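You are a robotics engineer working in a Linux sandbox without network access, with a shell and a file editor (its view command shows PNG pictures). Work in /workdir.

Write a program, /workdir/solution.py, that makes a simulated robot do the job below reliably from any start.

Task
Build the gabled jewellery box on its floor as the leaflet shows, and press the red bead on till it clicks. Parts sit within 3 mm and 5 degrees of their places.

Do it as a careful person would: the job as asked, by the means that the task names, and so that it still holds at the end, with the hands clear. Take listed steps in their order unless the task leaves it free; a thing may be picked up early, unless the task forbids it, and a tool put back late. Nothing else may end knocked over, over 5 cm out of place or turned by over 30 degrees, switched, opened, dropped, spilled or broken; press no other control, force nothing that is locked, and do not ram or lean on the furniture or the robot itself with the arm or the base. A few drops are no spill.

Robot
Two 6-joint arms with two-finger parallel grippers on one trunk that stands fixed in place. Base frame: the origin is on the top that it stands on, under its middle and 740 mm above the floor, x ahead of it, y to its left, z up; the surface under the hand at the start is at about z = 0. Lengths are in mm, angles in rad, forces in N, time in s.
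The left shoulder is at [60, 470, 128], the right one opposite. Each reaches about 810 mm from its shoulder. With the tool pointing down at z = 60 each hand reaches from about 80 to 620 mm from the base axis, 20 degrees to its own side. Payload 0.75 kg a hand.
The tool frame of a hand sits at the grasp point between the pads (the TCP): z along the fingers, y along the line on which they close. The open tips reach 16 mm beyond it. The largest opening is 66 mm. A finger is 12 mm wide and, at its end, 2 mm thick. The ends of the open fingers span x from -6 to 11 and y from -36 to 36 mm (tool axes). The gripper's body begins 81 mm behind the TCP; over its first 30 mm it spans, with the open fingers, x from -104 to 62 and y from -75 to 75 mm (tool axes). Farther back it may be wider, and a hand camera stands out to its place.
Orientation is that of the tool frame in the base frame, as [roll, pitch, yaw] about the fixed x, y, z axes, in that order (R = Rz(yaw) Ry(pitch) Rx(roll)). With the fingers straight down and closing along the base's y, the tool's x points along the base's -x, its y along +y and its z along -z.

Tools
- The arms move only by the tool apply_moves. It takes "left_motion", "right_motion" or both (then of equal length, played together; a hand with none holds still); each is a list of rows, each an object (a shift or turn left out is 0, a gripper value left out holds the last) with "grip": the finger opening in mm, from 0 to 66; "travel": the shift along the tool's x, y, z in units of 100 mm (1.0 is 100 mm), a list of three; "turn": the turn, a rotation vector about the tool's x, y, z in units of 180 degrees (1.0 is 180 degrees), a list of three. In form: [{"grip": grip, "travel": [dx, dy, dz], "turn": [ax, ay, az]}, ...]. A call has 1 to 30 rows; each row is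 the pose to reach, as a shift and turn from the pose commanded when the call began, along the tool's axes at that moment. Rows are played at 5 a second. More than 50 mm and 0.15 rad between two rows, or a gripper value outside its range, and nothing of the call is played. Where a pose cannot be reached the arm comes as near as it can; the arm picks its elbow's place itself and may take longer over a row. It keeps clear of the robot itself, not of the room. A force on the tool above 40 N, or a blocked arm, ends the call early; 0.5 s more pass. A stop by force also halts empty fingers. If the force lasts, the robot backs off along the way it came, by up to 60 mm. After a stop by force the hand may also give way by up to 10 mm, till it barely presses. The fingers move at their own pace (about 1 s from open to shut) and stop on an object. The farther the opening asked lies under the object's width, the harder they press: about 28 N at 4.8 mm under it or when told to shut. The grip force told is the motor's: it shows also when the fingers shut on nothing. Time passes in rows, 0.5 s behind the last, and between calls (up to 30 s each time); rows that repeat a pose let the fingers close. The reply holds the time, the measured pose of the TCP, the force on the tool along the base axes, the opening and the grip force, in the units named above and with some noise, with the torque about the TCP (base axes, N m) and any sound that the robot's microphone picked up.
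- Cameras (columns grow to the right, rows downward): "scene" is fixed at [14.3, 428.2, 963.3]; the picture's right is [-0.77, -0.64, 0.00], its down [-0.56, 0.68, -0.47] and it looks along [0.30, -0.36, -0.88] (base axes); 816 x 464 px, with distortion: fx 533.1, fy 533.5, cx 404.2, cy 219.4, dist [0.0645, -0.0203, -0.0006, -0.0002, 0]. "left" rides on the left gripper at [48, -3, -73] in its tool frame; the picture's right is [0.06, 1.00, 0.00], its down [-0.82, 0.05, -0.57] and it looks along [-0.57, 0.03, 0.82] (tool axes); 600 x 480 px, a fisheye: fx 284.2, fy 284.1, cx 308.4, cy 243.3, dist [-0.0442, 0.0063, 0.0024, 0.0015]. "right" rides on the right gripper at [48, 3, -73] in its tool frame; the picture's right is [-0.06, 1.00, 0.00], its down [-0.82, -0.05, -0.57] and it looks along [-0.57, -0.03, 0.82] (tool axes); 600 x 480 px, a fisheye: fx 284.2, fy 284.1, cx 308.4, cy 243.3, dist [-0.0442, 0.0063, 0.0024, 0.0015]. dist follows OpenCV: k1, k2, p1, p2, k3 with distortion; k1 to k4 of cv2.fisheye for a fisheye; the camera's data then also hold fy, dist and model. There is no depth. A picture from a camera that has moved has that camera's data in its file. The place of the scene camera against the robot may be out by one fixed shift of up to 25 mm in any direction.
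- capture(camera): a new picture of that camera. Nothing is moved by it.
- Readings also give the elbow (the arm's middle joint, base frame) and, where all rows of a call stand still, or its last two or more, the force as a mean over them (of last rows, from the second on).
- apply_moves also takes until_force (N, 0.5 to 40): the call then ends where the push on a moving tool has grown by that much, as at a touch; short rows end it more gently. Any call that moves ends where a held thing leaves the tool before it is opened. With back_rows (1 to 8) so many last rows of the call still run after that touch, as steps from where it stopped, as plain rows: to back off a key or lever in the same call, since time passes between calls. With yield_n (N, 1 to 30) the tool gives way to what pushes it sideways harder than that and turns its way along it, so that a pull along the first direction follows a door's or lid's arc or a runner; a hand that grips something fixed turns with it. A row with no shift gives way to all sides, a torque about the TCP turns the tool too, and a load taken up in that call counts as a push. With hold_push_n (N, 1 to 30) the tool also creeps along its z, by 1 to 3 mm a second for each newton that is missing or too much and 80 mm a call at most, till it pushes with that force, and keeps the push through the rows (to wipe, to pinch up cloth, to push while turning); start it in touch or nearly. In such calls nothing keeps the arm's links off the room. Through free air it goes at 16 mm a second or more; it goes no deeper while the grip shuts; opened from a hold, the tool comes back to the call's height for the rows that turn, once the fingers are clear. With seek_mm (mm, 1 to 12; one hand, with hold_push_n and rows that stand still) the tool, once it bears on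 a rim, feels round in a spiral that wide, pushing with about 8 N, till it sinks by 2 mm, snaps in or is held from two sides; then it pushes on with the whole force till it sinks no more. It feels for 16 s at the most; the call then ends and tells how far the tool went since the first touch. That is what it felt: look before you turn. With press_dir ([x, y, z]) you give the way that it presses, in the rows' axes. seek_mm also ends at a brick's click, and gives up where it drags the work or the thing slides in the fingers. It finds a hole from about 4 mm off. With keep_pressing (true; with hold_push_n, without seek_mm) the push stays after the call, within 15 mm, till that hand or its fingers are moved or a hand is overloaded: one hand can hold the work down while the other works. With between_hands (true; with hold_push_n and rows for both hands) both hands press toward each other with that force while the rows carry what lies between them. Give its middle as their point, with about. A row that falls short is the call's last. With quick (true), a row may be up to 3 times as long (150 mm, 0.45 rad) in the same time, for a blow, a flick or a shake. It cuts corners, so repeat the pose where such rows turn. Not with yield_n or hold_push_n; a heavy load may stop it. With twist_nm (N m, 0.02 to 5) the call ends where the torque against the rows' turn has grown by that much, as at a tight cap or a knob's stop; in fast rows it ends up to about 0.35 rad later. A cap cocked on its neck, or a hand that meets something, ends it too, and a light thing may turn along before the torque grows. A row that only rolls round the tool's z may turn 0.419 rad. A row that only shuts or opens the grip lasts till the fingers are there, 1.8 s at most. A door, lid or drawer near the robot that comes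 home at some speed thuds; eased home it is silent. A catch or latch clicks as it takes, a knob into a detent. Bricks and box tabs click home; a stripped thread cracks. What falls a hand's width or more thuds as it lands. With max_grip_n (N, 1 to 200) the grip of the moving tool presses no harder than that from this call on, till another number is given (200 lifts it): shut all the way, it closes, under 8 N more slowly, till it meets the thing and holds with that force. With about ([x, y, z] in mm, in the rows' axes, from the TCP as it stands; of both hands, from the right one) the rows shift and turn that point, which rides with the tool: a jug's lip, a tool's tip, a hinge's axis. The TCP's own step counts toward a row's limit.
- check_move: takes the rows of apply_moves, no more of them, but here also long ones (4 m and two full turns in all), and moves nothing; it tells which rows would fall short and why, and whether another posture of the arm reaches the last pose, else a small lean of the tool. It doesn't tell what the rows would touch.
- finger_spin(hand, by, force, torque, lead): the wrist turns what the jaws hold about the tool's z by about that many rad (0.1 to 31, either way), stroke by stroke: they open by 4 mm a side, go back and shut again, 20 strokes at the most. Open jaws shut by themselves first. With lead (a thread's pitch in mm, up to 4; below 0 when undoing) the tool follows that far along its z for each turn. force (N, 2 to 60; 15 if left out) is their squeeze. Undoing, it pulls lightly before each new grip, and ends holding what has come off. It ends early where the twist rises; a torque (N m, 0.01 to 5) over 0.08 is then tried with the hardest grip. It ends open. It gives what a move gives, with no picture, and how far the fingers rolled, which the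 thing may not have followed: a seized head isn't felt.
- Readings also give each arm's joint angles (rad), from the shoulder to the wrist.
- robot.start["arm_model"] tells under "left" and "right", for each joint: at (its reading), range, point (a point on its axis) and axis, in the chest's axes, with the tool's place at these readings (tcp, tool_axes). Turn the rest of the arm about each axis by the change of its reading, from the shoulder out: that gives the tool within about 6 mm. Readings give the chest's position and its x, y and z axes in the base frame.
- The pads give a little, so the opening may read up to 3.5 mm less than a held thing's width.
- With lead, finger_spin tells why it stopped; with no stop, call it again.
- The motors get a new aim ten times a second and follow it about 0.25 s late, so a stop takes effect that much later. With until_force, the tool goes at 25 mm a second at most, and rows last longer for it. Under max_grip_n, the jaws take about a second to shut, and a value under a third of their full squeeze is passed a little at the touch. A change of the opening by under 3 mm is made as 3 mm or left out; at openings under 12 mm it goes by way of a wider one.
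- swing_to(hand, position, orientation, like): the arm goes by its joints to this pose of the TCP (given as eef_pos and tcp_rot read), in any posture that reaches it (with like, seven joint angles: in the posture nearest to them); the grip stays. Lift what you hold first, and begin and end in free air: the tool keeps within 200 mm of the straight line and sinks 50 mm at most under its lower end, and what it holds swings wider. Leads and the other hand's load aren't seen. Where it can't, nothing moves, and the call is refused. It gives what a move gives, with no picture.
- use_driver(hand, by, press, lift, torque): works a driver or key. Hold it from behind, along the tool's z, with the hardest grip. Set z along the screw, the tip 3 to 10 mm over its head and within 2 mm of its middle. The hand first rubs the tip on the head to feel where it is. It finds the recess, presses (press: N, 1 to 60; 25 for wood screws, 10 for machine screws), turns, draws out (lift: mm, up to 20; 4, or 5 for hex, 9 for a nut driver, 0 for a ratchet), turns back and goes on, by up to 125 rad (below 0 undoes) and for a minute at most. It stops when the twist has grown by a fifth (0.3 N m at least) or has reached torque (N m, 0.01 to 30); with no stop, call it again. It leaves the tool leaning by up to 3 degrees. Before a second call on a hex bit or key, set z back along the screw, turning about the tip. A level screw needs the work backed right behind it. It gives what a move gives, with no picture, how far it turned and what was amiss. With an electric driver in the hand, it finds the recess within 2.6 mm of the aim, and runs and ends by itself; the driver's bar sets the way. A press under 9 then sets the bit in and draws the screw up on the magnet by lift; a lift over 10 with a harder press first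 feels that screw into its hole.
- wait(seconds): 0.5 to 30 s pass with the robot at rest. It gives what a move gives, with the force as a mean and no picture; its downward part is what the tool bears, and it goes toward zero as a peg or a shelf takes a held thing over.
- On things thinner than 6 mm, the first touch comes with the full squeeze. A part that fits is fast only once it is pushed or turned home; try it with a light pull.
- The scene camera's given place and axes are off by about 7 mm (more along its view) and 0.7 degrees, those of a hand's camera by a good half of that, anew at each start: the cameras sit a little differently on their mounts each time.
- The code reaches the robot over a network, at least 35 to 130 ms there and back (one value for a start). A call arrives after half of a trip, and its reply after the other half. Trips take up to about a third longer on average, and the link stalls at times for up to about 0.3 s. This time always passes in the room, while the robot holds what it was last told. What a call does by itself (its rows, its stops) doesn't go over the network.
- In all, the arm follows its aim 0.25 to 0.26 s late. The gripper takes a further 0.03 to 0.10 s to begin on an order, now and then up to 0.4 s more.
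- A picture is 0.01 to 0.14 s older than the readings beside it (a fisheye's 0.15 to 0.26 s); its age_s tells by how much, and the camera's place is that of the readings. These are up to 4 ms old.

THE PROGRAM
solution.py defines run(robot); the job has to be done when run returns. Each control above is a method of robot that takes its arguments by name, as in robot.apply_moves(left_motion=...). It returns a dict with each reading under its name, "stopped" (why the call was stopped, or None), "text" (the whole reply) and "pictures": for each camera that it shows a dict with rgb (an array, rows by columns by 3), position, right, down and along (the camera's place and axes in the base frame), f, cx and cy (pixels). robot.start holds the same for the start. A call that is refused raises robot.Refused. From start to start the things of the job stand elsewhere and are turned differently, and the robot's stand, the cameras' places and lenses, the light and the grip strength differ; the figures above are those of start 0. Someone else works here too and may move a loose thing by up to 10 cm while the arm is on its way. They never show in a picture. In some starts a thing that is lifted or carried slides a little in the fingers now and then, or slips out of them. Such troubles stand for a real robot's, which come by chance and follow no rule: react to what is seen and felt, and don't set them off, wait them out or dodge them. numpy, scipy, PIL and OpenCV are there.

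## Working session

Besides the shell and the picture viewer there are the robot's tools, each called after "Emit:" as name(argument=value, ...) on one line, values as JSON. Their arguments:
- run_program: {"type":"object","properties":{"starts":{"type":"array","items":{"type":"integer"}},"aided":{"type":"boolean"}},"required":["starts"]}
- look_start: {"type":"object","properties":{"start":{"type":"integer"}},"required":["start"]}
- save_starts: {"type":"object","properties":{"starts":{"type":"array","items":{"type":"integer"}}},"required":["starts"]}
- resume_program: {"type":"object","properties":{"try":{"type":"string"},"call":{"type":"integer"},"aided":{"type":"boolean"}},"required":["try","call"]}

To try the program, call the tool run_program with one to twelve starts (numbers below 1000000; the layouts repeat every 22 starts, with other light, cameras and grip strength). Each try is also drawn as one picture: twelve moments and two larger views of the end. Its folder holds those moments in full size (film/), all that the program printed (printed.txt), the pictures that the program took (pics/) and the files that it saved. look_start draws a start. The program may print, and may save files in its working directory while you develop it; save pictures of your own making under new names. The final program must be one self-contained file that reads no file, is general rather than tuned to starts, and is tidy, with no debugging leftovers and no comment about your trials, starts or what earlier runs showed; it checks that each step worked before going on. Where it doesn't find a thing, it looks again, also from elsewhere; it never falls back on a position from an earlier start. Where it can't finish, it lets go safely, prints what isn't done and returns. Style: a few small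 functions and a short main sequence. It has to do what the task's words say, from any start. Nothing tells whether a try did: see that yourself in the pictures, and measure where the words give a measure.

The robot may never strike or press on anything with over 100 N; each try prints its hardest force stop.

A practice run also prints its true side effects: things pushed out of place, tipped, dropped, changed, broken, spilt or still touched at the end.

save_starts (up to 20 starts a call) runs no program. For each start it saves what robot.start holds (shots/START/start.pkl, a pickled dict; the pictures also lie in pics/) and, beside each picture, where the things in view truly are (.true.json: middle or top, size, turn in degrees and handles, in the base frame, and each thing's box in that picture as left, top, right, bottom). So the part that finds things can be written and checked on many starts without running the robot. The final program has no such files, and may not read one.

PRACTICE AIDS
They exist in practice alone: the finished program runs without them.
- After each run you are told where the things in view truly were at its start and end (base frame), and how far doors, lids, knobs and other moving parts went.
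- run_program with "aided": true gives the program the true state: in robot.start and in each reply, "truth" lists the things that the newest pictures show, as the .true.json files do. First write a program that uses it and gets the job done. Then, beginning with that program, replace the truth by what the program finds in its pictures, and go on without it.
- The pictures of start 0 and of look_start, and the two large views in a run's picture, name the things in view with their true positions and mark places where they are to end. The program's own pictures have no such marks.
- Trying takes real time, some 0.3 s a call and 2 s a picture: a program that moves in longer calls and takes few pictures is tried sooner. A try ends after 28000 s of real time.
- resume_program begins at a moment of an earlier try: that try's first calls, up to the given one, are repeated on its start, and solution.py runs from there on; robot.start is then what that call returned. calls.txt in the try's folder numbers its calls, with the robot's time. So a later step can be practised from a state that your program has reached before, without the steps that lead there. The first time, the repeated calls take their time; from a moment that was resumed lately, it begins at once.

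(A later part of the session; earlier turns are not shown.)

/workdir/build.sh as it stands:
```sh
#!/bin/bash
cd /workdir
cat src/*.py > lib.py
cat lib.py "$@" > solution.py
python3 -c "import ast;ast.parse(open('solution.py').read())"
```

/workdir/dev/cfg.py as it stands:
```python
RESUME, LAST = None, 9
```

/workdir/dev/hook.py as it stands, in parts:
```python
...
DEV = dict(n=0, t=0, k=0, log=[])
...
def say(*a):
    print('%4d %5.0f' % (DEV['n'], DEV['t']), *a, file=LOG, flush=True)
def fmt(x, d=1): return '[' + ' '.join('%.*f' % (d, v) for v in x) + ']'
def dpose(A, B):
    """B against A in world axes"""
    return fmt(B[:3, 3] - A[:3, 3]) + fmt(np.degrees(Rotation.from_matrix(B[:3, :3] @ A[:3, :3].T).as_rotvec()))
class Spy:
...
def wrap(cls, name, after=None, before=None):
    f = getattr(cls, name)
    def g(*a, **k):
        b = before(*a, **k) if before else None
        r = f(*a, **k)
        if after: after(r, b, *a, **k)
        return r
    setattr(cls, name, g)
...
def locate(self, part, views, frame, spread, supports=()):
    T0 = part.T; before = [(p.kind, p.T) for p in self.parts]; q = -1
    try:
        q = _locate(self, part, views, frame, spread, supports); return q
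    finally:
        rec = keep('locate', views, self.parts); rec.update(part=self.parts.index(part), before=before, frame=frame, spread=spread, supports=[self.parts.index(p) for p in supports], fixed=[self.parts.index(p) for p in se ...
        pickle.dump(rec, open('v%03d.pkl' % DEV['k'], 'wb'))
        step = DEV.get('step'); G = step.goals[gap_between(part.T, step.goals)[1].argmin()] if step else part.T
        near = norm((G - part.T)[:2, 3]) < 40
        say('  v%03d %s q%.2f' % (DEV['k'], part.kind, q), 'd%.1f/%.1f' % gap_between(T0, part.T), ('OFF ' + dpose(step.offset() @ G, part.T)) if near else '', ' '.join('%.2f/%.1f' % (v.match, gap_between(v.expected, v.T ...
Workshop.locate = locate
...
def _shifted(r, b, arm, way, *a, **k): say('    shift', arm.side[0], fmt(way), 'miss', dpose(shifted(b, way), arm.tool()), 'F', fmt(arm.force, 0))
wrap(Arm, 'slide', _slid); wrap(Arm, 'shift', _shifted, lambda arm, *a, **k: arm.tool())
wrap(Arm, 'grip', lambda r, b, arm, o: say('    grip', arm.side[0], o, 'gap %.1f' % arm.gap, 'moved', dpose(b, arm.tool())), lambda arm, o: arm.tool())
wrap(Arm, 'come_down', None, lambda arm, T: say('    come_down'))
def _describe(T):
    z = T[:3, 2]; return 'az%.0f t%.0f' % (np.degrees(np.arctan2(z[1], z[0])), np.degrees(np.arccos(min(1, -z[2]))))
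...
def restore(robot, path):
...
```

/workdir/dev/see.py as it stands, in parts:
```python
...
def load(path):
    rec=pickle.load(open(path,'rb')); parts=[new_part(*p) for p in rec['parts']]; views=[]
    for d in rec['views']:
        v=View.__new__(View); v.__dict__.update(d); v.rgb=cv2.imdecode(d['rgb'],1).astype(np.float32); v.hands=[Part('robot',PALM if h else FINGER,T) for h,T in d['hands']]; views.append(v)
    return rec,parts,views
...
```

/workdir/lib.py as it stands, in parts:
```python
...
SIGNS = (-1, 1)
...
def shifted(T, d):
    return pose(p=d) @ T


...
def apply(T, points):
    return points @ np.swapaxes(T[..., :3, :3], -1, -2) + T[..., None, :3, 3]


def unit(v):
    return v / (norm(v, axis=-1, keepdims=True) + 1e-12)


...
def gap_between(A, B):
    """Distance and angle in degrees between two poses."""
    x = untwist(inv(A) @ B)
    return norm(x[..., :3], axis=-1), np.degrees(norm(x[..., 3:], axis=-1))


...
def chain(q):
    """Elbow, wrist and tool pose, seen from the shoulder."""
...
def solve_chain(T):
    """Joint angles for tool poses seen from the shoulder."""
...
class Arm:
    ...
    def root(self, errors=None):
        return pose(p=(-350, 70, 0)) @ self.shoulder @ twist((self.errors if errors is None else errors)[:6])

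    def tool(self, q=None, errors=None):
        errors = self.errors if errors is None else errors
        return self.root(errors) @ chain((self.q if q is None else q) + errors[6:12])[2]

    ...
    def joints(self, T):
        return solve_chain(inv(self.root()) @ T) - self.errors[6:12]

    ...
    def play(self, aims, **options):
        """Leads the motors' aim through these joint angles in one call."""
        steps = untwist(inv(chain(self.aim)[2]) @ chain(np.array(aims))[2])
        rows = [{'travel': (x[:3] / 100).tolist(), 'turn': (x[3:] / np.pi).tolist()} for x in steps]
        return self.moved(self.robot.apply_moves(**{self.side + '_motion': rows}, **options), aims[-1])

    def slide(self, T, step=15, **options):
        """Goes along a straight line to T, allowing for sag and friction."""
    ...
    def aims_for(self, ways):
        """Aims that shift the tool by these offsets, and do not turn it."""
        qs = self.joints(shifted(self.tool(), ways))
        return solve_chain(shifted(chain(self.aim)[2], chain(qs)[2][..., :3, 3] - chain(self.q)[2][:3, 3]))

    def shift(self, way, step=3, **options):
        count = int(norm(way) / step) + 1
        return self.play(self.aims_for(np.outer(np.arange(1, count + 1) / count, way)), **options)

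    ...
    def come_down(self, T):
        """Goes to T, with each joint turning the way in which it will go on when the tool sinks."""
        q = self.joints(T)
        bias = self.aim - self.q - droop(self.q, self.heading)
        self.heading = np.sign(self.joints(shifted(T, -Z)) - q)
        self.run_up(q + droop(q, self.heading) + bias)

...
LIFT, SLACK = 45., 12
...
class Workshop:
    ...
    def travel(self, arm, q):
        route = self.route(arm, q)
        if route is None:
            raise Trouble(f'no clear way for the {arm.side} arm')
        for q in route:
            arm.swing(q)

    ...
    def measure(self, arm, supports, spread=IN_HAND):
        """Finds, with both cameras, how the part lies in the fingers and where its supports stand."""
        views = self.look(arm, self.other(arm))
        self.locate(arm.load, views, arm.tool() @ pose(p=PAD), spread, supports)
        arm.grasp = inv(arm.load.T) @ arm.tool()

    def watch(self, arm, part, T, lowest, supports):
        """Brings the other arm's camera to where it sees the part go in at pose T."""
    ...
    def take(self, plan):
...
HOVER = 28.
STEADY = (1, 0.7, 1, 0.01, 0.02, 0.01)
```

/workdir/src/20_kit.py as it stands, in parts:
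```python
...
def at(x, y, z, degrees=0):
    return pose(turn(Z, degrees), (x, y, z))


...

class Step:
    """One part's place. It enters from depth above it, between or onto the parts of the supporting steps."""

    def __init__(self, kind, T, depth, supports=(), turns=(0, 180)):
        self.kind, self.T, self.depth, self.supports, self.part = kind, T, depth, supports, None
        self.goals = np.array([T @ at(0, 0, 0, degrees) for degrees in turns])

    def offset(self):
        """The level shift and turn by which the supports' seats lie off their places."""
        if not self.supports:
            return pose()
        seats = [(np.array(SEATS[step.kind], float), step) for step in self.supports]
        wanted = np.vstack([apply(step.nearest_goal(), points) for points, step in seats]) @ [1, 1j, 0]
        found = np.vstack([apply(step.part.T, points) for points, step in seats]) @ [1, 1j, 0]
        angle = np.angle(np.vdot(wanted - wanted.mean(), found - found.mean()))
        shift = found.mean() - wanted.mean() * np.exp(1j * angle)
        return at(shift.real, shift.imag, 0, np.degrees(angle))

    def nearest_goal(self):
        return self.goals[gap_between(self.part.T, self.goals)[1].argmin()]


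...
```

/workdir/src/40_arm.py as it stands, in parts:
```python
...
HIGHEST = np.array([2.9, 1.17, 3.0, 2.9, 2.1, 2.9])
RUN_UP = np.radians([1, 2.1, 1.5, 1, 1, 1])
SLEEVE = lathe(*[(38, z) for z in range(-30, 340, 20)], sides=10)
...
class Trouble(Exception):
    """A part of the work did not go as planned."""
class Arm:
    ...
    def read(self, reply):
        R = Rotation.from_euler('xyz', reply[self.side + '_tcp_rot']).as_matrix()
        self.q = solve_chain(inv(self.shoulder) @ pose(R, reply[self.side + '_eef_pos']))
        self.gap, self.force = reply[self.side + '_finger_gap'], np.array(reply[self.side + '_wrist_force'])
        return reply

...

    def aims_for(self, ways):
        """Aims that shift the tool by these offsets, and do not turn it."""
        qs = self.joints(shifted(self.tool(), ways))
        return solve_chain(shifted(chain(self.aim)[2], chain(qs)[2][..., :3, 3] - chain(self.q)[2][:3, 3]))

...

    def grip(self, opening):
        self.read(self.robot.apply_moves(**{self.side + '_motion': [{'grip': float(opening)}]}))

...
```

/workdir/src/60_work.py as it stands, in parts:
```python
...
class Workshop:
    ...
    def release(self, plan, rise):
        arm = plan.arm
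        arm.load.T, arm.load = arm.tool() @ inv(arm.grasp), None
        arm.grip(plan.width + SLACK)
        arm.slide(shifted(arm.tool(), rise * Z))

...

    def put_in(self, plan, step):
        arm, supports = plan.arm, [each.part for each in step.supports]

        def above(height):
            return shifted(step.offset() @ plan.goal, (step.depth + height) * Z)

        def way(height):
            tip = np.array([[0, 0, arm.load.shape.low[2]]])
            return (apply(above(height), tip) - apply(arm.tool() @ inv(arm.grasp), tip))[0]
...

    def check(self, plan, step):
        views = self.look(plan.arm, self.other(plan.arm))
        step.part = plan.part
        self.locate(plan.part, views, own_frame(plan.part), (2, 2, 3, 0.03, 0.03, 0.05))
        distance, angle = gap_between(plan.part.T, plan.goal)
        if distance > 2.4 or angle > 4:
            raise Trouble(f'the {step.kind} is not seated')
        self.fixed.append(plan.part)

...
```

```bash
cd /workdir && cat src/30_vision.py
```

```text
# ---------------------------------------------------------------- pictures

def features(rgb):
    """Two hues and a damped brightness, on a log scale."""
    r, g, b = np.moveaxis(np.log(np.asarray(rgb, np.float32) + 10), -1, 0)
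    return np.stack([r - b, 2 * g - r - b, 0.1 * (r + g + b)], -1)


def picture_pose(picture):
    axes = np.array([picture['right'], picture['down'], picture['along']]).T
    return pose(Rotation.from_matrix(axes).as_matrix(), picture['position'])


class View:
    """A fisheye picture, the camera's pose with its spread (mm, rad), and the hands that are in the way."""

    def __init__(self, picture, T, spread, hands):
        self.rgb = picture['rgb'].astype(np.float32)
        self.focus = np.array([picture['f'], picture['fy']])
        self.centre = np.array([picture['cx'], picture['cy']])
        self.lens = np.r_[picture['dist'][::-1], 1]
        self.T, self.expected, self.spread, self.hands = T, T, np.repeat(spread, 3), hands
        self.size = np.array(self.rgb.shape[1::-1])

    def project(self, points):
        """Pixels of points in the camera's frame."""
        r = norm(points[..., :2], axis=-1, keepdims=True) + 1e-9
        angle = np.arctan2(r, points[..., 2:])
        return self.centre + self.focus * points[..., :2] / r * angle * np.polyval(self.lens, np.minimum(angle ** 2, 2))

    def rays(self, pixels):
        """Directions in the world of the rays through pixels."""
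        flat = (pixels - self.centre) / self.focus
        angle = r = norm(flat, axis=-1, keepdims=True) + 1e-9
        for _ in range(5):
            angle = r / np.polyval(self.lens, angle ** 2)
        return np.concatenate([flat / r * np.sin(angle), np.cos(angle)], -1) @ self.T[:3, :3].T

    def pixels(self, points):
        return self.project((points - self.T[:3, 3]) @ self.T[:3, :3])

    def shows(self, pixels):
        inside = ((pixels > 5) & (pixels < self.size - 6)).all(-1)
        return inside & (norm(pixels - self.size / 2, axis=-1) < 288)

    def trace(self, parts, pixels):
        return trace(parts + self.hands, self.T[:3, 3], self.rays(pixels))


def trace(parts, origin, rays):
    """Distance, material and normal of what rays meet; the table if no part."""
    distance = origin[2] / np.maximum(-rays[:, 2], 0.02)
    kind, normal = np.zeros(len(rays), int), np.tile(Z, (len(rays), 1))
    for part in parts:
        R = part.T[:3, :3]
        reach, face = part.shape.cast((origin - part.T[:3, 3]) @ R, rays @ R)
        hit = reach < distance
        distance[hit], kind[hit] = reach[hit], part.shape.kinds[face[hit]]
        normal[hit] = part.shape.planes[face[hit], :3] @ R.T
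    return distance, kind, normal


def surface(parts, spots):
    """Height and material of what lies uppermost at some spots."""
    above = 1e5 * Z
    distance, kind, _ = trace(parts, above, unit(spots * [1, 1, 0] - above))
    return above[2] + distance * unit(spots * [1, 1, 0] - above)[:, 2], kind


# ---------------------------------------------------------------- fitting edges

def outline_points(view, part, spacing):
    """Points along a part's silhouette and creases, in its frame, with their edges' directions."""
    shape, eye = part.shape, (inv(part.T) @ view.T)[:3, 3]
    front = shape.planes[:, :3] @ eye + shape.planes[:, 3] > 0
    one, other = shape.edges[:, 2], shape.edges[:, 3]
    sharp = (shape.planes[one, :3] * shape.planes[other, :3]).sum(1) < 0.8
    edges = shape.edges[(front[one] ^ front[other]) | (front[one] & front[other] & sharp)]
    a, b = shape.corners[edges[:, 0]], shape.corners[edges[:, 1]]
    angle = norm(unit(a - eye) - unit(b - eye), axis=1)
    counts = np.clip(np.round(angle * view.focus[0] / spacing), 1, 60).astype(int)
    edge = np.repeat(np.arange(len(edges)), counts)
    share = (np.arange(len(edge)) - (np.cumsum(counts) - counts)[edge] + 0.5) / counts[edge]
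    return a[edge] + share[:, None] * (b - a)[edge], unit(b - a)[edge]


def expected_edges(view, parts, used, free):
    """Where the model foretells a visible step in colour, and the colours on its two sides."""
    found = [outline_points(view, part, 3 if part in free else 6) for part in used]
    owner = np.repeat(np.arange(len(used)), [len(points) for points, _ in found])
    local = np.vstack([points for points, _ in found])
    world = np.vstack([apply(part.T, points) for part, (points, _) in zip(used, found)])
    along = np.vstack([ways @ part.T[:3, :3].T for part, (_, ways) in zip(used, found)])
    pixel = view.pixels(world)
    seen = view.shows(pixel)
    owner, local, world, along, pixel = owner[seen], local[seen], world[seen], along[seen], pixel[seen]
    across = unit(view.pixels(world + 0.05 * along) - pixel)[:, ::-1] * [-1, 1]
    distance, kind, normal = view.trace(parts, np.vstack([pixel + k * across for k in (-0.05, 0.05, -2, 2)]))
    colour = features(shade(kind, normal)).reshape(4, -1, 3)
    good = np.abs(distance.reshape(4, -1)[:2].min(0) - norm(world - view.T[:3, 3], axis=1)) < 1
    good &= norm(colour[1] - colour[0], axis=1) > 0.12
    good &= (np.abs(colour[:2] - colour[2:]).sum(2) < 0.07).all(0) & (kind.reshape(4, -1) != KIND['ignored']).all(0)
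    edges = dict(owner=owner, local=local, pixel=pixel, across=across, before=colour[0], after=colour[1])
    return {name: values[good] for name, values in edges.items()}


def find_edges(view, edges, reach):
    """Searches across each foretold edge for its step in colour; adds the pixel found and a weight."""
    half, across = 6, edges['across']
    offsets = np.arange(-reach - 3, reach + 3.01, 0.5)
    profile = 0
    for k in (-2, 0, 2):
        where = (edges['pixel'] + k * across[:, ::-1] * [1, -1])[:, None] + offsets[:, None] * across[:, None]
        profile = profile + cv2.remap(view.rgb, where.astype(np.float32), None, cv2.INTER_LINEAR) / 3
    total = np.concatenate([0 * profile[:, :1], np.cumsum(profile, 1)], 1)
    c = np.arange(half, len(offsets) - half)
    before = (total[:, c - 1] - total[:, c - half]) / (half - 1)
    after = (total[:, c + half + 1] - total[:, c + 2]) / (half - 1)
    seen_before, seen_after = features(before), features(after)
    step = (edges['after'] - edges['before'])[:, None]
    strength = ((seen_after - seen_before) * step).sum(2) / (step * step).sum(2)
    miss = (seen_before - edges['before'][:, None]) ** 2 + (seen_after - edges['after'][:, None]) ** 2
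    score = np.clip(strength, 0, 1.5) * np.exp(-miss @ [4, 4, 2] - 0.3 * (offsets[c] / reach) ** 2)
    rows, best = np.arange(len(score)), score.argmax(1)
    slope = ((profile[:, 2:] - profile[:, :-2]) * (after - before)[rows, best][:, None]).sum(2)
    place = offsets[c][best]
    for _ in range(3):
        weight = np.maximum(slope, 0) ** 2 * np.exp(-0.3 * (offsets[1:-1] - place[:, None]) ** 2) + 1e-9
        place = weight @ offsets[1:-1] / weight.sum(1)
    edges['found'] = edges['pixel'] + place[:, None] * across
    edges['weight'] = np.clip((score[rows, best] - 0.1) / 0.3, 0, 1)


def edge_errors(view, edges, used, frames):
    """Pixel errors of the edges, and their slopes against the camera's pose and each free part's."""
    poses = np.array([part.T for part in used])[edges['owner']]
    world = np.einsum('nij,nj->ni', poses[:, :3, :3], edges['local']) + poses[:, :3, 3]
    seen = apply(inv(view.T), world)
    pixel = view.project(seen)
    pull = np.stack([((view.project(seen + 0.01 * e) - pixel) * edges['across']).sum(1) * 100 for e in (X, Y, Z)], 1)
    slopes = [-np.c_[pull, np.cross(seen, pull)]]
    for part, frame in frames.items():
        own = pull @ view.T[:3, :3].T @ frame[:3, :3] * (edges['owner'] == used.index(part))[:, None]
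        slopes.append(np.c_[own, np.cross(apply(inv(frame), world), own)])
    return ((pixel - edges['found']) * edges['across']).sum(1), np.hstack(slopes)


def fit(views, parts, free=None, reaches=(8, 5, 3), trusted=None):
    """Fits the cameras' poses, and those of the free parts, to the edges in the views.

    free maps a part to a frame and its spread along and about that frame's axes. Gives, for each free part,
    the share of its edges that were found where the fit puts them.
    """
    free = free or {}
    used = [part for part in (trusted or parts) if part not in free] + list(free)
    starts = {part: inv(frame) @ part.T for part, (frame, _) in free.items()}
    prior = np.concatenate([view.spread for view in views] + [spread for _, spread in free.values()]) ** -2.
    x = np.zeros((len(views) + len(free), 6))
    x[:len(views)] = [untwist(inv(view.expected) @ view.T) for view in views]
    frames = {part: frame for part, (frame, _) in free.items()}
    for reach in reaches:
        for view in views:
            view.edges = expected_edges(view, parts, used, free)
            if len(view.edges['owner']):
                find_edges(view, view.edges, reach)
        for k in range(6):
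            normal, pull = np.diag(prior), prior * x.ravel()
            for i, view in enumerate(views):
                view.information, view.edges['good'] = np.zeros((6, 6)), np.zeros(0, bool)
                if len(view.edges['owner']):
                    error, slopes = edge_errors(view, view.edges, used, frames)
                    weight = 0.5 * view.edges['weight'] / (1 + (error / max(0.8, reach / 2 * 0.75 ** k)) ** 2) ** 2
                    own = np.r_[6 * i:6 * i + 6, 6 * len(views):x.size]
                    normal[np.ix_(own, own)] += (slopes.T * weight) @ slopes
                    pull[own] += slopes.T @ (weight * error)
                    still = weight * (view.edges['owner'] < len(used) - len(free))
                    view.information = (slopes[:, :6].T * still) @ slopes[:, :6]
                    view.edges['good'] = (np.abs(error) < 1.2) & (view.edges['weight'] > 0.25)
            x -= np.linalg.solve(normal, pull).reshape(-1, 6)
            for view, row in zip(views, x):
                view.T = view.expected @ twist(row)
            for part, row in zip(free, x[len(views):]):
                frames[part] = free[part][0] @ twist(row)
                part.T = frames[part] @ starts[part]
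    for view in views:
        view.match = view.edges['good'].sum() / (len(view.edges['good']) + 20)
    owner, good = (np.concatenate([view.edges[name] for view in views]) for name in ('owner', 'good'))
    return [good[owner == used.index(part)].sum() / ((owner == used.index(part)).sum() + 5) for part in free]


def locate_camera(view, parts, tries):
    """Fits a camera whose pose is known only roughly, from ever farther guesses till the edges agree."""
    guess, best = view.T, (0, view.T)
    for k in range(tries):
        x = RANDOM.standard_normal(6) * [25, 15, 5, 0.03, 0.03, 0.03] * min(k, 1 + k / 15)
        view.T = pose(spin(x[3:]) @ guess[:3, :3], guess[:3, 3] + x[:3])
        fit([view], parts, reaches=(30, 20, 12, 8, 5))
        best = max(best, (view.match, view.T), key=lambda tried: tried[0])
        if view.match > 0.62:
            break
    view.T = best[1]
    fit([view], parts, reaches=(5, 3))


# ---------------------------------------------------------------- searching by colour

def likeness(seen, expected):
    miss = (seen - expected) / np.float32([0.24, 0.16, 0.17])
    return np.log(np.exp(-0.5 * (miss * miss).sum(-1)) + 0.03)


class Evidence:
    """How much better a supposed surface explains the views' pixels than the known parts do."""

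    STEP = 2

    def __init__(self, views, parts):
        self.views, self.parts, self.maps = views, list(parts), []
        for view in views:
            small = cv2.resize(view.rgb, None, fx=1 / self.STEP, fy=1 / self.STEP, interpolation=cv2.INTER_AREA)
            pixels = (np.indices(small.shape[:2]).reshape(2, -1)[::-1].T + 0.5) * self.STEP - 0.5
            distance, kind, normal = view.trace(parts, pixels)
            seen = features(small).reshape(-1, 3)
            known = np.where(kind == KIND['ignored'], np.nan, likeness(seen, features(shade(kind, normal))))
            self.maps.append((seen, view.rays(pixels), distance, known))

    def add(self, part):
        self.parts.append(part)
        for view, (seen, rays, distance, known) in zip(self.views, self.maps):
            reach, kind, normal = trace([part], view.T[:3, 3], rays)
            hit = reach < distance
            distance[hit], known[hit] = reach[hit], likeness(seen[hit], features(shade(kind[hit], normal[hit])))

    def weigh(self, points, kinds, normals):
        """The gain for each of some surface points, as a mean over the views that would show it."""
        total, weight, expected = 0, 0.3, features(shade(kinds, normals))
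        for view, (seen, _, distance, known) in zip(self.views, self.maps):
            pixel, back = view.pixels(points), view.T[:3, 3] - points
            cell = np.clip(pixel + 0.5, 0, view.size - 1).astype(int) // self.STEP @ [1, view.size[0] // self.STEP]
            reach, gain = norm(back, axis=-1), likeness(seen[cell], expected) - known[cell]
            size = np.maximum((back * normals).sum(-1), 0) / reach * np.minimum(250 / reach, 1)
            size = size * (view.shows(pixel) & (reach < distance[cell] + 6) & np.isfinite(gain))
            total, weight = total + np.nan_to_num(gain) * size, weight + size
        return total / weight

    def score(self, shape, poses, count):
        some = np.linspace(0, len(shape.points) - 1, count).astype(int)
        faces = shape.faces[some]
        normals = shape.planes[faces, :3] @ np.swapaxes(poses[:, :3, :3], 1, 2)
        return self.weigh(apply(poses, shape.points[some]), shape.kinds[faces], normals).mean(1)

    def climb(self, shape, frame, T, spread, rounds=8, tries=100):
        """The best pose near T by a random search that narrows; the spread is along and about a frame's axes."""
        best, spread, own = np.zeros(6), np.array(spread, float), inv(frame) @ T
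        for _ in range(rounds):
            x = best + spread * RANDOM.standard_normal((tries, 6))
            x[0] = best
            top = x[np.argsort(-self.score(shape, frame @ twist(x) @ own, 200))[:tries // 10]]
            best, spread = top[0], 0.5 * spread + 0.5 * top.std(0)
        return frame @ twist(best) @ own

    def spots(self, shape, count=260):
        """Places on the table that show a shape's main material, thinned out evenly."""
        spots = np.mgrid[-340:200:6, -480:480:6, 0:1].reshape(3, -1).T.astype(float)
        height, kind = surface(self.parts, spots)
        spots = (spots + np.outer(height, Z))[(height < 30) & (kind != KIND['felt']) & (kind != KIND['pale'])]
        main = np.bincount(shape.kinds[shape.faces]).argmax()
        gain = self.weigh(spots + 7 * Z, main, Z)
        spots, spacing = spots[gain >= min(0.5, np.sort(gain)[-10])], 6
        while len(thinned(spots, spacing)) > count:
            spacing *= 1.1
        return thinned(spots, spacing)

    def guesses(self, shape, attitudes, count):
        """The likeliest poses of a shape that lies somewhere on the table in one of these attitudes."""
        spots, centred, found = self.spots(shape), pose(p=-(shape.low + shape.high) / 2), []
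        for attitude in attitudes:
            lying = pose(turn(Z, np.arange(0, 360, 15)) @ attitude) @ centred
            poses = (pose(p=spots - apply(lying[0], shape.corners)[:, 2].min() * Z)[:, None] @ lying).reshape(-1, 4, 4)
            scores = self.score(shape, poses, 40)
            for _ in range(count):
                best = poses[scores.argmax()]
                found.append((scores.max(), best))
                away, turned = gap_between(best @ inv(centred), poses @ inv(centred))
                scores[(away < 20) & (turned < 50)] = -np.inf
        return [T for _, T in sorted(found, key=lambda guess: -guess[0])[:2 * count]]


def own_frame(part):
    return pose(p=part.middle())


def best_views(views, part, parts, count=5):
    """The views that show most of a part."""
    points = part.points()[::len(part.shape.points) // 60]

    def worth(view):
        pixel, reach = view.pixels(points), norm(points - view.T[:3, 3], axis=1)
        return ((view.shows(pixel) & (view.trace(parts, pixel)[0] > reach - 8)) / reach).sum()
    return sorted(views, key=worth)[-count:]


def search(kind, evidence):
    """Looks for a loose part of this kind; gives the best find and its share of matching edges."""
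    def refined(T):
        part = new_part(kind, T)
        quality, = fit(best_views(evidence.views, part, evidence.parts), evidence.parts + [part],
                       {part: (own_frame(part), (5, 5, 5, 0.15, 0.15, 0.15))}, (8, 5, 3))
        return quality * evidence.score(part.shape, part.T[None], 3000)[0], quality, part

    shape = SHAPES[kind]
    finds = [refined(evidence.climb(shape, own_frame(new_part(kind, T)), T, (8, 8, 4, 0.1, 0.1, 0.1)))
             for T in evidence.guesses(shape, attitudes(kind), 3)]
    finds.append(refined(max(finds, key=lambda find: find[0])[2].T @ at(0, 0, 0, 180)))
    score, quality, part = max(finds, key=lambda find: find[0])
    return part, quality if score > 0.05 else 0
```

Emit:
resume_program(try="018_start13", call=83)

```text
start 13: the program ran to its end; ended at 526 s after 318 calls; force stops 0; side effects: jewel post is still touched; jewel post does not stay where it was left; picture: runs/020_start13/film.png
truly, at the start (base frame, mm): grooved post middle [434.0, 312.0, 60.0], turned -90.0 degrees; grooved post middle [376.0, 312.0, 60.0], turned -90.0 degrees; grooved post middle [318.0, 312.0, 60.0], turned -90.0 degrees; grooved post middle [260.0, 312.0, 60.0], turned -90.0 degrees; long wall middle [264.0, -275.0, 50.0], turned -90.0 degrees; short wall middle [264.0, -422.0, 50.0], turned -90.0 degrees; long wall middle [206.0, -275.0, 50.0], turned -90.0 degrees; short wall middle [206.0, -422.0, 50.0], turned -90.0 degrees; ring insert middle [416.0, -275.0, 38.0], turned -90.0 degrees; eaves frame middle [412.0, 170.0, 24.0], turned -90.0 degrees; pointed gable middle [334.0, -422.0, 45.0], turned -90.0 degrees; pointed gable middle [409.0, -422.0, 45.0], turned -90.0 degrees; roof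 panel middle [303.0, 170.0, 25.0], turned -90.0 degrees; roof panel middle [215.0, 170.0, 25.0], turned -90.0 degrees; ridge beam middle [140.0, -35.0, 11.0], turned 76.0 degrees; ridge bead middle [112.0, 123.0, 8.0], turned -144.0 degrees
truly, at the end (base frame, mm): grooved post middle [434.0, 312.0, 60.0], turned -90.0 degrees; grooved post middle [376.0, 312.0, 60.0], turned -90.0 degrees; grooved post middle [302.0, -149.0, 89.0], turned 178.0 degrees; grooved post middle [380.0, -150.0, 64.0], turned -91.0 degrees; long wall middle [264.0, -275.0, 50.0], turned -90.0 degrees; short wall middle [264.0, -422.0, 50.0], turned -90.0 degrees; long wall middle [206.0, -275.0, 50.0], turned -90.0 degrees; short wall middle [206.0, -422.0, 50.0], turned -90.0 degrees; ring insert middle [416.0, -275.0, 38.0], turned -90.0 degrees; eaves frame middle [412.0, 170.0, 24.0], turned -90.0 degrees; pointed gable middle [334.0, -422.0, 45.0], turned -90.0 degrees; pointed gable middle [409.0, -422.0, 45.0], turned -90.0 degrees; roof panel middle [303.0, 170.0, 25.0], turned -90.0 degrees; roof panel middle [215.0, 170.0, 25.0], turned -90.0 degrees; ridge beam middle [140.0, -35.0, 11.0], turned 76.0 degrees; ridge bead middle [112.0, 123.0, 8.0], turned -144.0 degrees
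```

```bash
cd /workdir && cat > dev/a_ins.py <<'E'
import pickle,sys,numpy as np
np.set_printoptions(precision=2,suppress=True,linewidth=200)
D=pickle.load(open(sys.argv[1],'rb'))
for k,rec in D.items():
    d=np.array([r[0] for r in rec]); p0=np.array([r[1] for r in rec]); p1=np.array([r[2] for r in rec]); p2=np.array([r[4] for r in rec])
    print(k,'same-cmd sd',(p1-d)[:4].std(0),'all sd',(p1-d).std(0),'mean',(p1-d).mean(0),'creep',(p1-p0).mean(0),(p1-p0).std(0),'descent',(p2-p1).mean(0),(p2-p1).std(0), 'end sd',(p2-d).std(0))
    if rec[0][3] is not None:
        v=np.array([r[3] for r in rec]); print('   vision-read',(v-p1).std(0),'vision sd',(v-d).std(0))
E
python3 dev/a_ins.py runs/020_start13/data.pkl; tail -5 runs/020_start13/log.txt
```

```text
A same-cmd sd [0.5  0.47 0.71] all sd [0.65 0.72 1.7 ] mean [ 0.15  1.26 -4.06] creep [-0.26  0.12 -0.75] [0.15 0.4  0.41] descent [-0.24 -0.47 -4.32] [0.46 0.69 1.29] end sd [0.66 0.56 0.88]
   vision-read [0.24 0.23 0.51] vision sd [0.61 0.69 1.52]
B same-cmd sd [0.6  0.47 1.06] all sd [0.52 0.54 0.97] mean [ 0.61  0.54 -2.32] creep [-0.18  0.02 -0.62] [0.14 0.18 0.34] descent [-0.08 -0.68 -4.04] [0.36 0.44 0.93] end sd [0.56 0.37 0.48]
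   vision-read [0.13 0.22 0.17] vision sd [0.52 0.63 0.99]
C same-cmd sd [0.43 0.43 0.93] all sd [0.54 0.77 1.1 ] mean [-0.93  1.03 -2.39] creep [-0.27  0.12 -0.65] [0.15 0.17 0.36] descent [ 0.04 -0.72 -3.86] [0.39 0.86 1.3 ] end sd [0.48 0.55 0.83]
D same-cmd sd [0.33 0.3  1.76] all sd [0.53 0.51 1.82] mean [-3.03 -0.21 -6.4 ] creep [-0.04  0.05 -0.17] [0.07 0.11 0.15] descent [ 0.25 -0.7  -1.89] [0.4  0.64 1.42] end sd [0.53 0.66 1.96]
E same-cmd sd [0.19 0.19 1.11] all sd [0.71 0.29 1.32] mean [2.94 0.5  1.37] creep [-0.26  0.18 -0.62] [0.12 0.17 0.18] descent [ 0.17 -0.49 -4.03] [0.39 0.64 1.39] end sd [0.64 0.52 0.79]
 265   308   v029 post q0.83 d0.4/0.2 OFF [-1.8 -1.3 29.0][-0.2 0.2 -0.1] 0.74/0.5 0.83/0.5
 271   313   v030 post q0.81 d0.1/0.1 OFF [2.6 2.1 28.2][-0.2 0.1 -0.1] 0.75/0.4 0.84/0.5
 272   315     come_down
 315   382     come_down
 358   467     come_down
```

```bash
cd /workdir
cat > dev/x_ins.py <<'E'
RESUME='/workdir/runs/018_start13/state01.pkl'
def run(robot):
    robot = Spy(robot); shop, steps, k = restore(robot, RESUME); step = DEV['step'] = steps[k]
    plan, _ = shop.plan(step); shop.take(plan); arm = plan.arm
    above = lambda h: shifted(plan.goal, (step.depth + h) * Z)
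    tip = np.array([[0, 0, -11.]])
    way = lambda h: (apply(above(h), tip) - apply(arm.tool() @ inv(arm.grasp), tip))[0]
    shop.travel(arm, arm.joints(above(HOVER) @ arm.grasp)); shop.watch(arm, plan.part, above(4), plan.goal, []); shop.measure(arm, [])
    out = unit((plan.goal[:3, 3] - arm.root()[:3, 3]) * [1, 1, 0]); tan = np.cross(Z, out)
    say('out', fmt(out, 2))
    def rows(base, offs): arm.play(solve_chain(shifted(base, np.array(offs))))
    def B(d): rows(chain(arm.aims_for(d))[2], [s * (22 * Z + 11 * tan - 5 * out) for s in (1, 1, 0.6, 0.25, 0)])
    def st(tag): shop.measure(arm, [], STEADY); say(tag, fmt(-way(0)), 'F', fmt(arm.force, 0))
    for t in range(12):
        a = t * np.pi * 3 / 4; off = (1.3 if t < 8 else 2.5) * np.array([np.cos(a), np.sin(a), 0])
        arm.come_down(above(7) @ arm.grasp); st('cd')
        B(way(4) + off); st('B')
        if norm((way(4) + off)[:2]) > 0.6: B(way(4) + off); st('B')
        say('TRY', t, fmt(off))
        arm.shift(way(-5.5) * Z); st('DOWN')
        if way(0)[2] < 2.5:
            base = chain(arm.aim)[2]; n = 24
            rows(base, [r * (np.cos(a) * tan + np.sin(a) * out) - 2 * Z for r, a in zip(np.r_[np.linspace(2, 7, n - 4), 5, 3, 1.5, 0], np.arange(n) * np.pi / 3)]); st('STIR')
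        arm.slide(above(14) @ arm.grasp)
E
./build.sh dev/cfg.py dev/hook.py dev/x_ins.py
```

```text
(no output)
```

Emit:
resume_program(try="018_start13", call=83)

```text
start 13: the program ran to its end; ended at 380 s after 255 calls; force stops 0; side effects: jewel post is still touched; picture: runs/021_start13/film.png
truly, at the start (base frame, mm): grooved post middle [434.0, 312.0, 60.0], turned -90.0 degrees; grooved post middle [376.0, 312.0, 60.0], turned -90.0 degrees; grooved post middle [318.0, 312.0, 60.0], turned -90.0 degrees; grooved post middle [260.0, 312.0, 60.0], turned -90.0 degrees; long wall middle [264.0, -275.0, 50.0], turned -90.0 degrees; short wall middle [264.0, -422.0, 50.0], turned -90.0 degrees; long wall middle [206.0, -275.0, 50.0], turned -90.0 degrees; short wall middle [206.0, -422.0, 50.0], turned -90.0 degrees; ring insert middle [416.0, -275.0, 38.0], turned -90.0 degrees; eaves frame middle [412.0, 170.0, 24.0], turned -90.0 degrees; pointed gable middle [334.0, -422.0, 45.0], turned -90.0 degrees; pointed gable middle [409.0, -422.0, 45.0], turned -90.0 degrees; roof panel middle [303.0, 170.0, 25.0], turned -90.0 degrees; roof panel middle [215.0, 170.0, 25.0], turned -90.0 degrees; ridge beam middle [140.0, -35.0, 11.0], turned 76.0 degrees; ridge bead middle [112.0, 123.0, 8.0], turned -144.0 degrees
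truly, at the end (base frame, mm): grooved post middle [434.0, 312.0, 60.0], turned -90.0 degrees; grooved post middle [376.0, 312.0, 60.0], turned -90.0 degrees; grooved post middle [297.0, -151.0, 88.0], turned 177.0 degrees; grooved post middle [379.0, -150.0, 64.0], turned -90.0 degrees; long wall middle [264.0, -275.0, 50.0], turned -90.0 degrees; short wall middle [264.0, -422.0, 50.0], turned -90.0 degrees; long wall middle [206.0, -275.0, 50.0], turned -90.0 degrees; short wall middle [206.0, -422.0, 50.0], turned -90.0 degrees; ring insert middle [416.0, -275.0, 38.0], turned -90.0 degrees; eaves frame middle [412.0, 170.0, 24.0], turned -90.0 degrees; pointed gable middle [334.0, -422.0, 45.0], turned -90.0 degrees; pointed gable middle [409.0, -422.0, 45.0], turned -90.0 degrees; roof panel middle [303.0, 170.0, 25.0], turned -90.0 degrees; roof panel middle [215.0, 170.0, 25.0], turned -90.0 degrees; ridge beam middle [140.0, -35.0, 11.0], turned 76.0 degrees; ridge bead middle [112.0, 123.0, 8.0], turned -144.0 degrees
```

```bash
cd /workdir && grep -E "TRY|DOWN|STIR|>>|out| B |TAKE" runs/021_start13/log.txt | cut -c1-150
```

```text
  83     0 TAKE post left [-21 382 23] az0 t45 -> [-41 -80 28] az-90 t45 cost 0.02 cpu 1
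 102   152 out [0.36 -0.93 -0.00]
 110   158 B [0.0 1.4 0.3] F [-2 4 1]
 114   162 B [2.9 -2.0 6.3] F [0 -0 2]
 114   162 TRY 0 [1.3 0.0 0.0]
 118   165 DOWN [3.9 -5.8 1.0] F [2 -4 7]
 122   172 STIR [3.0 -5.6 0.6] F [-1 -0 5]
 131   179 B [-1.3 -0.5 4.3] F [1 0 2]
 135   183 B [-1.3 1.1 4.3] F [-0 -1 3]
 135   183 TRY 1 [-0.9 0.9 0.0]
 139   186 DOWN [-0.4 -0.7 -0.7] F [1 -0 7]
 143   193 STIR [0.2 -0.2 -10.1] F [4 -6 3]
 152   200 B [0.1 -1.1 4.6] F [1 -2 2]
 152   200 TRY 2 [-0.0 -1.3 0.0]
 156   203 DOWN [0.9 -3.4 0.9] F [2 1 6]
 160   210 STIR [-0.1 -4.0 0.3] F [4 -8 8]
 169   218 B [-0.5 -0.1 2.3] F [-0 1 2]
 173   221 B [1.1 1.4 2.8] F [-1 2 2]
 173   221 TRY 3 [0.9 0.9 0.0]
 177   224 DOWN [0.4 0.2 -2.1] F [1 -2 2]
 181   231 STIR [0.2 0.2 -9.7] F [1 -2 2]
 190   239 B [-1.4 0.3 4.0] F [1 -1 2]
 190   239 TRY 4 [-1.3 0.0 0.0]
 194   242 DOWN [-1.1 -2.3 0.9] F [2 -2 6]
 198   249 STIR [-2.8 -1.6 0.4] F [1 -3 7]
 207   256 B [0.3 0.2 5.2] F [-0 2 2]
 211   259 B [0.3 0.5 1.5] F [-1 2 2]
 211   259 TRY 5 [0.9 -0.9 0.0]
 215   262 DOWN [1.0 -1.1 0.1] F [1 2 5]
 219   269 STIR [0.5 -0.5 -9.8] F [2 -3 2]
 228   276 B [-1.0 1.8 5.8] F [1 -0 3]
 232   279 B [-0.2 3.5 0.7] F [-2 6 2]
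 232   279 TRY 6 [0.0 1.3 0.0]
 236   282 DOWN [0.4 0.7 -0.8] F [-1 2 3]
 240   289 STIR [0.5 0.3 -10.0] F [2 -6 2]
 249   296 B [-1.7 -0.7 2.1] F [-1 0 2]
 253   299 B [-1.1 1.3 2.9] F [0 1 0]
 253   299 TRY 7 [-0.9 -0.9 0.0]
 257   302 DOWN [-0.6 -0.5 0.2] F [-2 5 5]
 261   309 STIR [0.6 -0.7 -9.8] F [4 -6 2]
 270   316 B [2.7 0.7 3.3] F [0 -2 4]
 274   319 B [2.6 1.1 2.9] F [-0 1 0]
 274   319 TRY 8 [2.5 -0.0 0.0]
 278   322 DOWN [3.5 -1.6 1.2] F [0 0 6]
 282   328 STIR [0.5 -0.6 -9.9] F [2 -2 2]
 291   336 B [-1.5 1.4 6.0] F [1 -1 2]
 291   336 TRY 9 [-1.8 1.8 0.0]
 295   339 DOWN [-0.7 -0.5 0.5] F [2 -1 7]
 299   346 STIR [0.1 0.1 -10.1] F [2 -2 3]
 308   353 B [-0.3 -3.0 4.3] F [0 -1 3]
 312   356 B [-0.9 -3.2 4.6] F [1 -2 3]
 312   356 TRY 10 [-0.0 -2.5 0.0]
 316   359 DOWN [-0.6 -5.7 1.1] F [0 0 6]
 320   366 STIR [-1.9 -5.2 0.7] F [1 -2 6]
 329   372 B [0.8 1.9 4.0] F [1 -1 3]
 333   376 B [1.7 2.6 3.5] F [1 -0 2]
 333   376 TRY 11 [1.8 1.8 0.0]
 337   378 DOWN [0.5 0.7 -3.3] F [1 -3 2]
```

```bash
cd /workdir
python3 - <<'E'
import re
s=open('src/40_arm.py').read()
a=s.index('    def aims_for'); b=s.index('    def grip')
s=s[:a]+'''    def aim_for(self, T):
        """The motors' aim for a pose nearby, if sag and friction stay as they are."""
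        return self.aim + self.joints(T) - self.q

    def outward(self):
        return unit((self.tool() - self.root())[:3, 3] * [1, 1, 0])

    def glide(self, aim, offsets, **options):
        """Goes through offsets from an aim, which are given outward from the shoulder, across, and up."""
        T = chain(aim)[2]
        out = unit(T[:3, 3] * [1, 1, 0])
        return self.play(solve_chain(shifted(T, offsets @ np.array([out, np.cross(Z, out), Z]))), **options)

    def come_down(self, aim):
        """Backs off, up and aside, and comes in to an aim, so that the joints' friction acts alike each time."""
        self.glide(aim, RUN_UP)

    def stir(self, depth, radius):
        """Sinks, and then goes round in a spiral, which lets a part that has caught on a rim slip in."""
        radii, angles = radius * np.r_[np.linspace(0.3, 1, 20), 0.7, 0.4, 0.2, 0], np.arange(24) * np.pi / 3
        spiral = np.c_[radii * (np.sin(angles) - 0.25), radii * np.cos(angles), -depth - np.linspace(0, 3, 24)]
        self.glide(self.aim, np.vstack([np.outer((-0.3, -0.6, -0.8), depth * Z), spiral]))

'''+s[b:]
s=s.replace("RUN_UP = np.radians([1, 2.1, 1.5, 1, 1, 1])","RUN_UP = np.array([(-2, 4, 14), (-5, 11, 22), (-5, 11, 22), (-3, 6, 14), (-1, 1.5, 6), (0, 0, 0)])")
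open('src/40_arm.py','w').write(s)
s=open('src/60_work.py').read()
a=s.index('    def put_in'); b=s.index('    def check')
s=s[:a]+'''    def line_up(self, plan, step):
        """Brings the held part to just over its way in."""
        arm, supports = plan.arm, [each.part for each in step.supports]
        for k in range(8):
            goal = shifted(step.offset() @ plan.goal, (step.depth + 3.5) * Z - 0.6 * arm.outward())
            misses = apply(goal, step.foot) - apply(arm.load.T, step.foot)
            straight = gap_between(arm.load.T, goal)[1] < 0.8 + 0.1 * k and np.ptp(misses[:, :2], axis=0).max() < 0.7 + 0.1 * k
            if straight and norm(misses.mean(0)[:2]) < 0.5 + 0.1 * k and abs(misses.mean(0)[2]) < 2.5:
                return
            arm.come_down(arm.aim_for(shifted(arm.tool(), misses.mean(0)) if straight else goal @ arm.grasp))
            self.measure(arm, supports, STEADY)

    def put_in(self, plan, step):
        arm, supports = plan.arm, [each.part for each in step.supports]

        def height():
            return (apply(arm.load.T, step.foot) - apply(plan.goal, step.foot))[:, 2].max()

        entry = shifted(step.offset() @ plan.goal, step.depth * Z)
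        self.travel(arm, arm.joints(shifted(entry, HOVER * Z) @ arm.grasp))
        self.watch(arm, plan.part, shifted(entry, 4 * Z), plan.goal, supports)
        self.measure(arm, supports)
        arm.come_down(arm.aim_for(shifted(entry, 12 * Z) @ arm.grasp))
        self.measure(arm, supports, STEADY)
        for attempt in range(8):
            self.line_up(plan, step)
            free = arm.aim
            arm.stir(height() - step.depth + 5, step.stir)
            self.measure(arm, supports)
            if height() < step.depth - 3:
                break
            arm.come_down(free)
            self.measure(arm, supports)
        else:
            raise Trouble(f'the {step.kind} does not go in')
        arm.slide(shifted(step.offset() @ plan.goal, -2 * Z) @ arm.grasp, 8)
        self.measure(arm, supports)
        self.release(plan, LIFT)

'''+s[b:]
open('src/60_work.py','w').write(s)
s=open('src/20_kit.py').read()
s=s.replace("""        self.goals = np.array([T @ at(0, 0, 0, degrees) for degrees in turns])
""","""        self.goals = np.array([T @ at(0, 0, 0, degrees) for degrees in turns])
        self.foot, self.stir = np.array([(0, s * FEET[kind][0], FEET[kind][1]) for s in SIGNS]), FEET[kind][2]
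""")
s=s.replace("""

class Step:""","""FEET = {'post': (4, -11, 7), 'long wall': (75, 0, 4), 'short wall': (36, 0, 4), 'insert': (70, 0, 4), 'frame': (80, 0, 5),
        'gable': (15, -8, 6), 'panel': (88, 0, 3), 'beam': (62, 0, 5), 'bead': (3, 0, 5)}


class Step:""")
open('src/20_kit.py','w').write(s)
s=open('dev/hook.py').read()
s=s.replace("; wrap(Arm, 'shift', _shifted, lambda arm, *a, **k: arm.tool())","; wrap(Arm, 'stir', lambda r, b, arm, d, rad: say('    stir %.1f' % d, 'F', fmt(arm.force, 0)))")
s=s.replace("wrap(Arm, 'come_down', None, lambda arm, T: say('    come_down'))\n","")
s=s.replace("('OFF ' + dpose(step.offset() @ G, part.T)) if near else ''","('OFF ' + fmt((apply(part.T, step.foot) - apply(step.offset() @ G, step.foot)).mean(0) - step.depth * Z) + dpose(G, part.T).split(']')[1] + ']') if near else ''")
open('dev/hook.py','w').write(s)
E
echo "RESUME, LAST = '/workdir/runs/018_start13/state01.pkl', 8" > dev/cfg.py; ./build.sh dev/cfg.py dev/hook.py && python3 -c "import lib"
```

```text
(no output)
```

Emit:
resume_program(try="018_start13", call=83)

```text
start 13: the program ran to its end; ended at 490 s after 346 calls; force stops 0; side effects: jewel long is still touched; picture: runs/022_start13/film.png
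truly, at the start (base frame, mm): grooved post middle [434.0, 312.0, 60.0], turned -90.0 degrees; grooved post middle [376.0, 312.0, 60.0], turned -90.0 degrees; grooved post middle [318.0, 312.0, 60.0], turned -90.0 degrees; grooved post middle [260.0, 312.0, 60.0], turned -90.0 degrees; long wall middle [264.0, -275.0, 50.0], turned -90.0 degrees; short wall middle [264.0, -422.0, 50.0], turned -90.0 degrees; long wall middle [206.0, -275.0, 50.0], turned -90.0 degrees; short wall middle [206.0, -422.0, 50.0], turned -90.0 degrees; ring insert middle [416.0, -275.0, 38.0], turned -90.0 degrees; eaves frame middle [412.0, 170.0, 24.0], turned -90.0 degrees; pointed gable middle [334.0, -422.0, 45.0], turned -90.0 degrees; pointed gable middle [409.0, -422.0, 45.0], turned -90.0 degrees; roof panel middle [303.0, 170.0, 25.0], turned -90.0 degrees; roof panel middle [215.0, 170.0, 25.0], turned -90.0 degrees; ridge beam middle [140.0, -35.0, 11.0], turned 76.0 degrees; ridge bead middle [112.0, 123.0, 8.0], turned -144.0 degrees
truly, at the end (base frame, mm): grooved post middle [298.0, 10.0, 64.0], turned 89.0 degrees; grooved post middle [327.0, 61.0, 20.0], turned 74.0 degrees; grooved post middle [298.0, -150.0, 64.0], turned 179.0 degrees; grooved post middle [339.0, -193.0, 20.0], turned 94.0 degrees; long wall middle [381.0, -71.0, 113.0], turned -91.0 degrees; short wall middle [264.0, -422.0, 50.0], turned -90.0 degrees; long wall middle [206.0, -275.0, 50.0], turned -90.0 degrees; short wall middle [206.0, -422.0, 50.0], turned -90.0 degrees; ring insert middle [416.0, -275.0, 38.0], turned -90.0 degrees; eaves frame middle [412.0, 170.0, 24.0], turned -90.0 degrees; pointed gable middle [334.0, -422.0, 45.0], turned -90.0 degrees; pointed gable middle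 [409.0, -422.0, 45.0], turned -90.0 degrees; roof panel middle [303.0, 170.0, 25.0], turned -90.0 degrees; roof panel middle [215.0, 170.0, 25.0], turned -90.0 degrees; ridge beam middle [140.0, -35.0, 11.0], turned 76.0 degrees; ridge bead middle [112.0, 123.0, 8.0], turned -144.0 degrees
373 long wall Trouble('the long wall is not seated')
415 long wall Trouble('the long wall is not seated')
426 long wall Trouble('no clear way for the right arm')
FAILED 428 Trouble('no clear way for the right arm')
```

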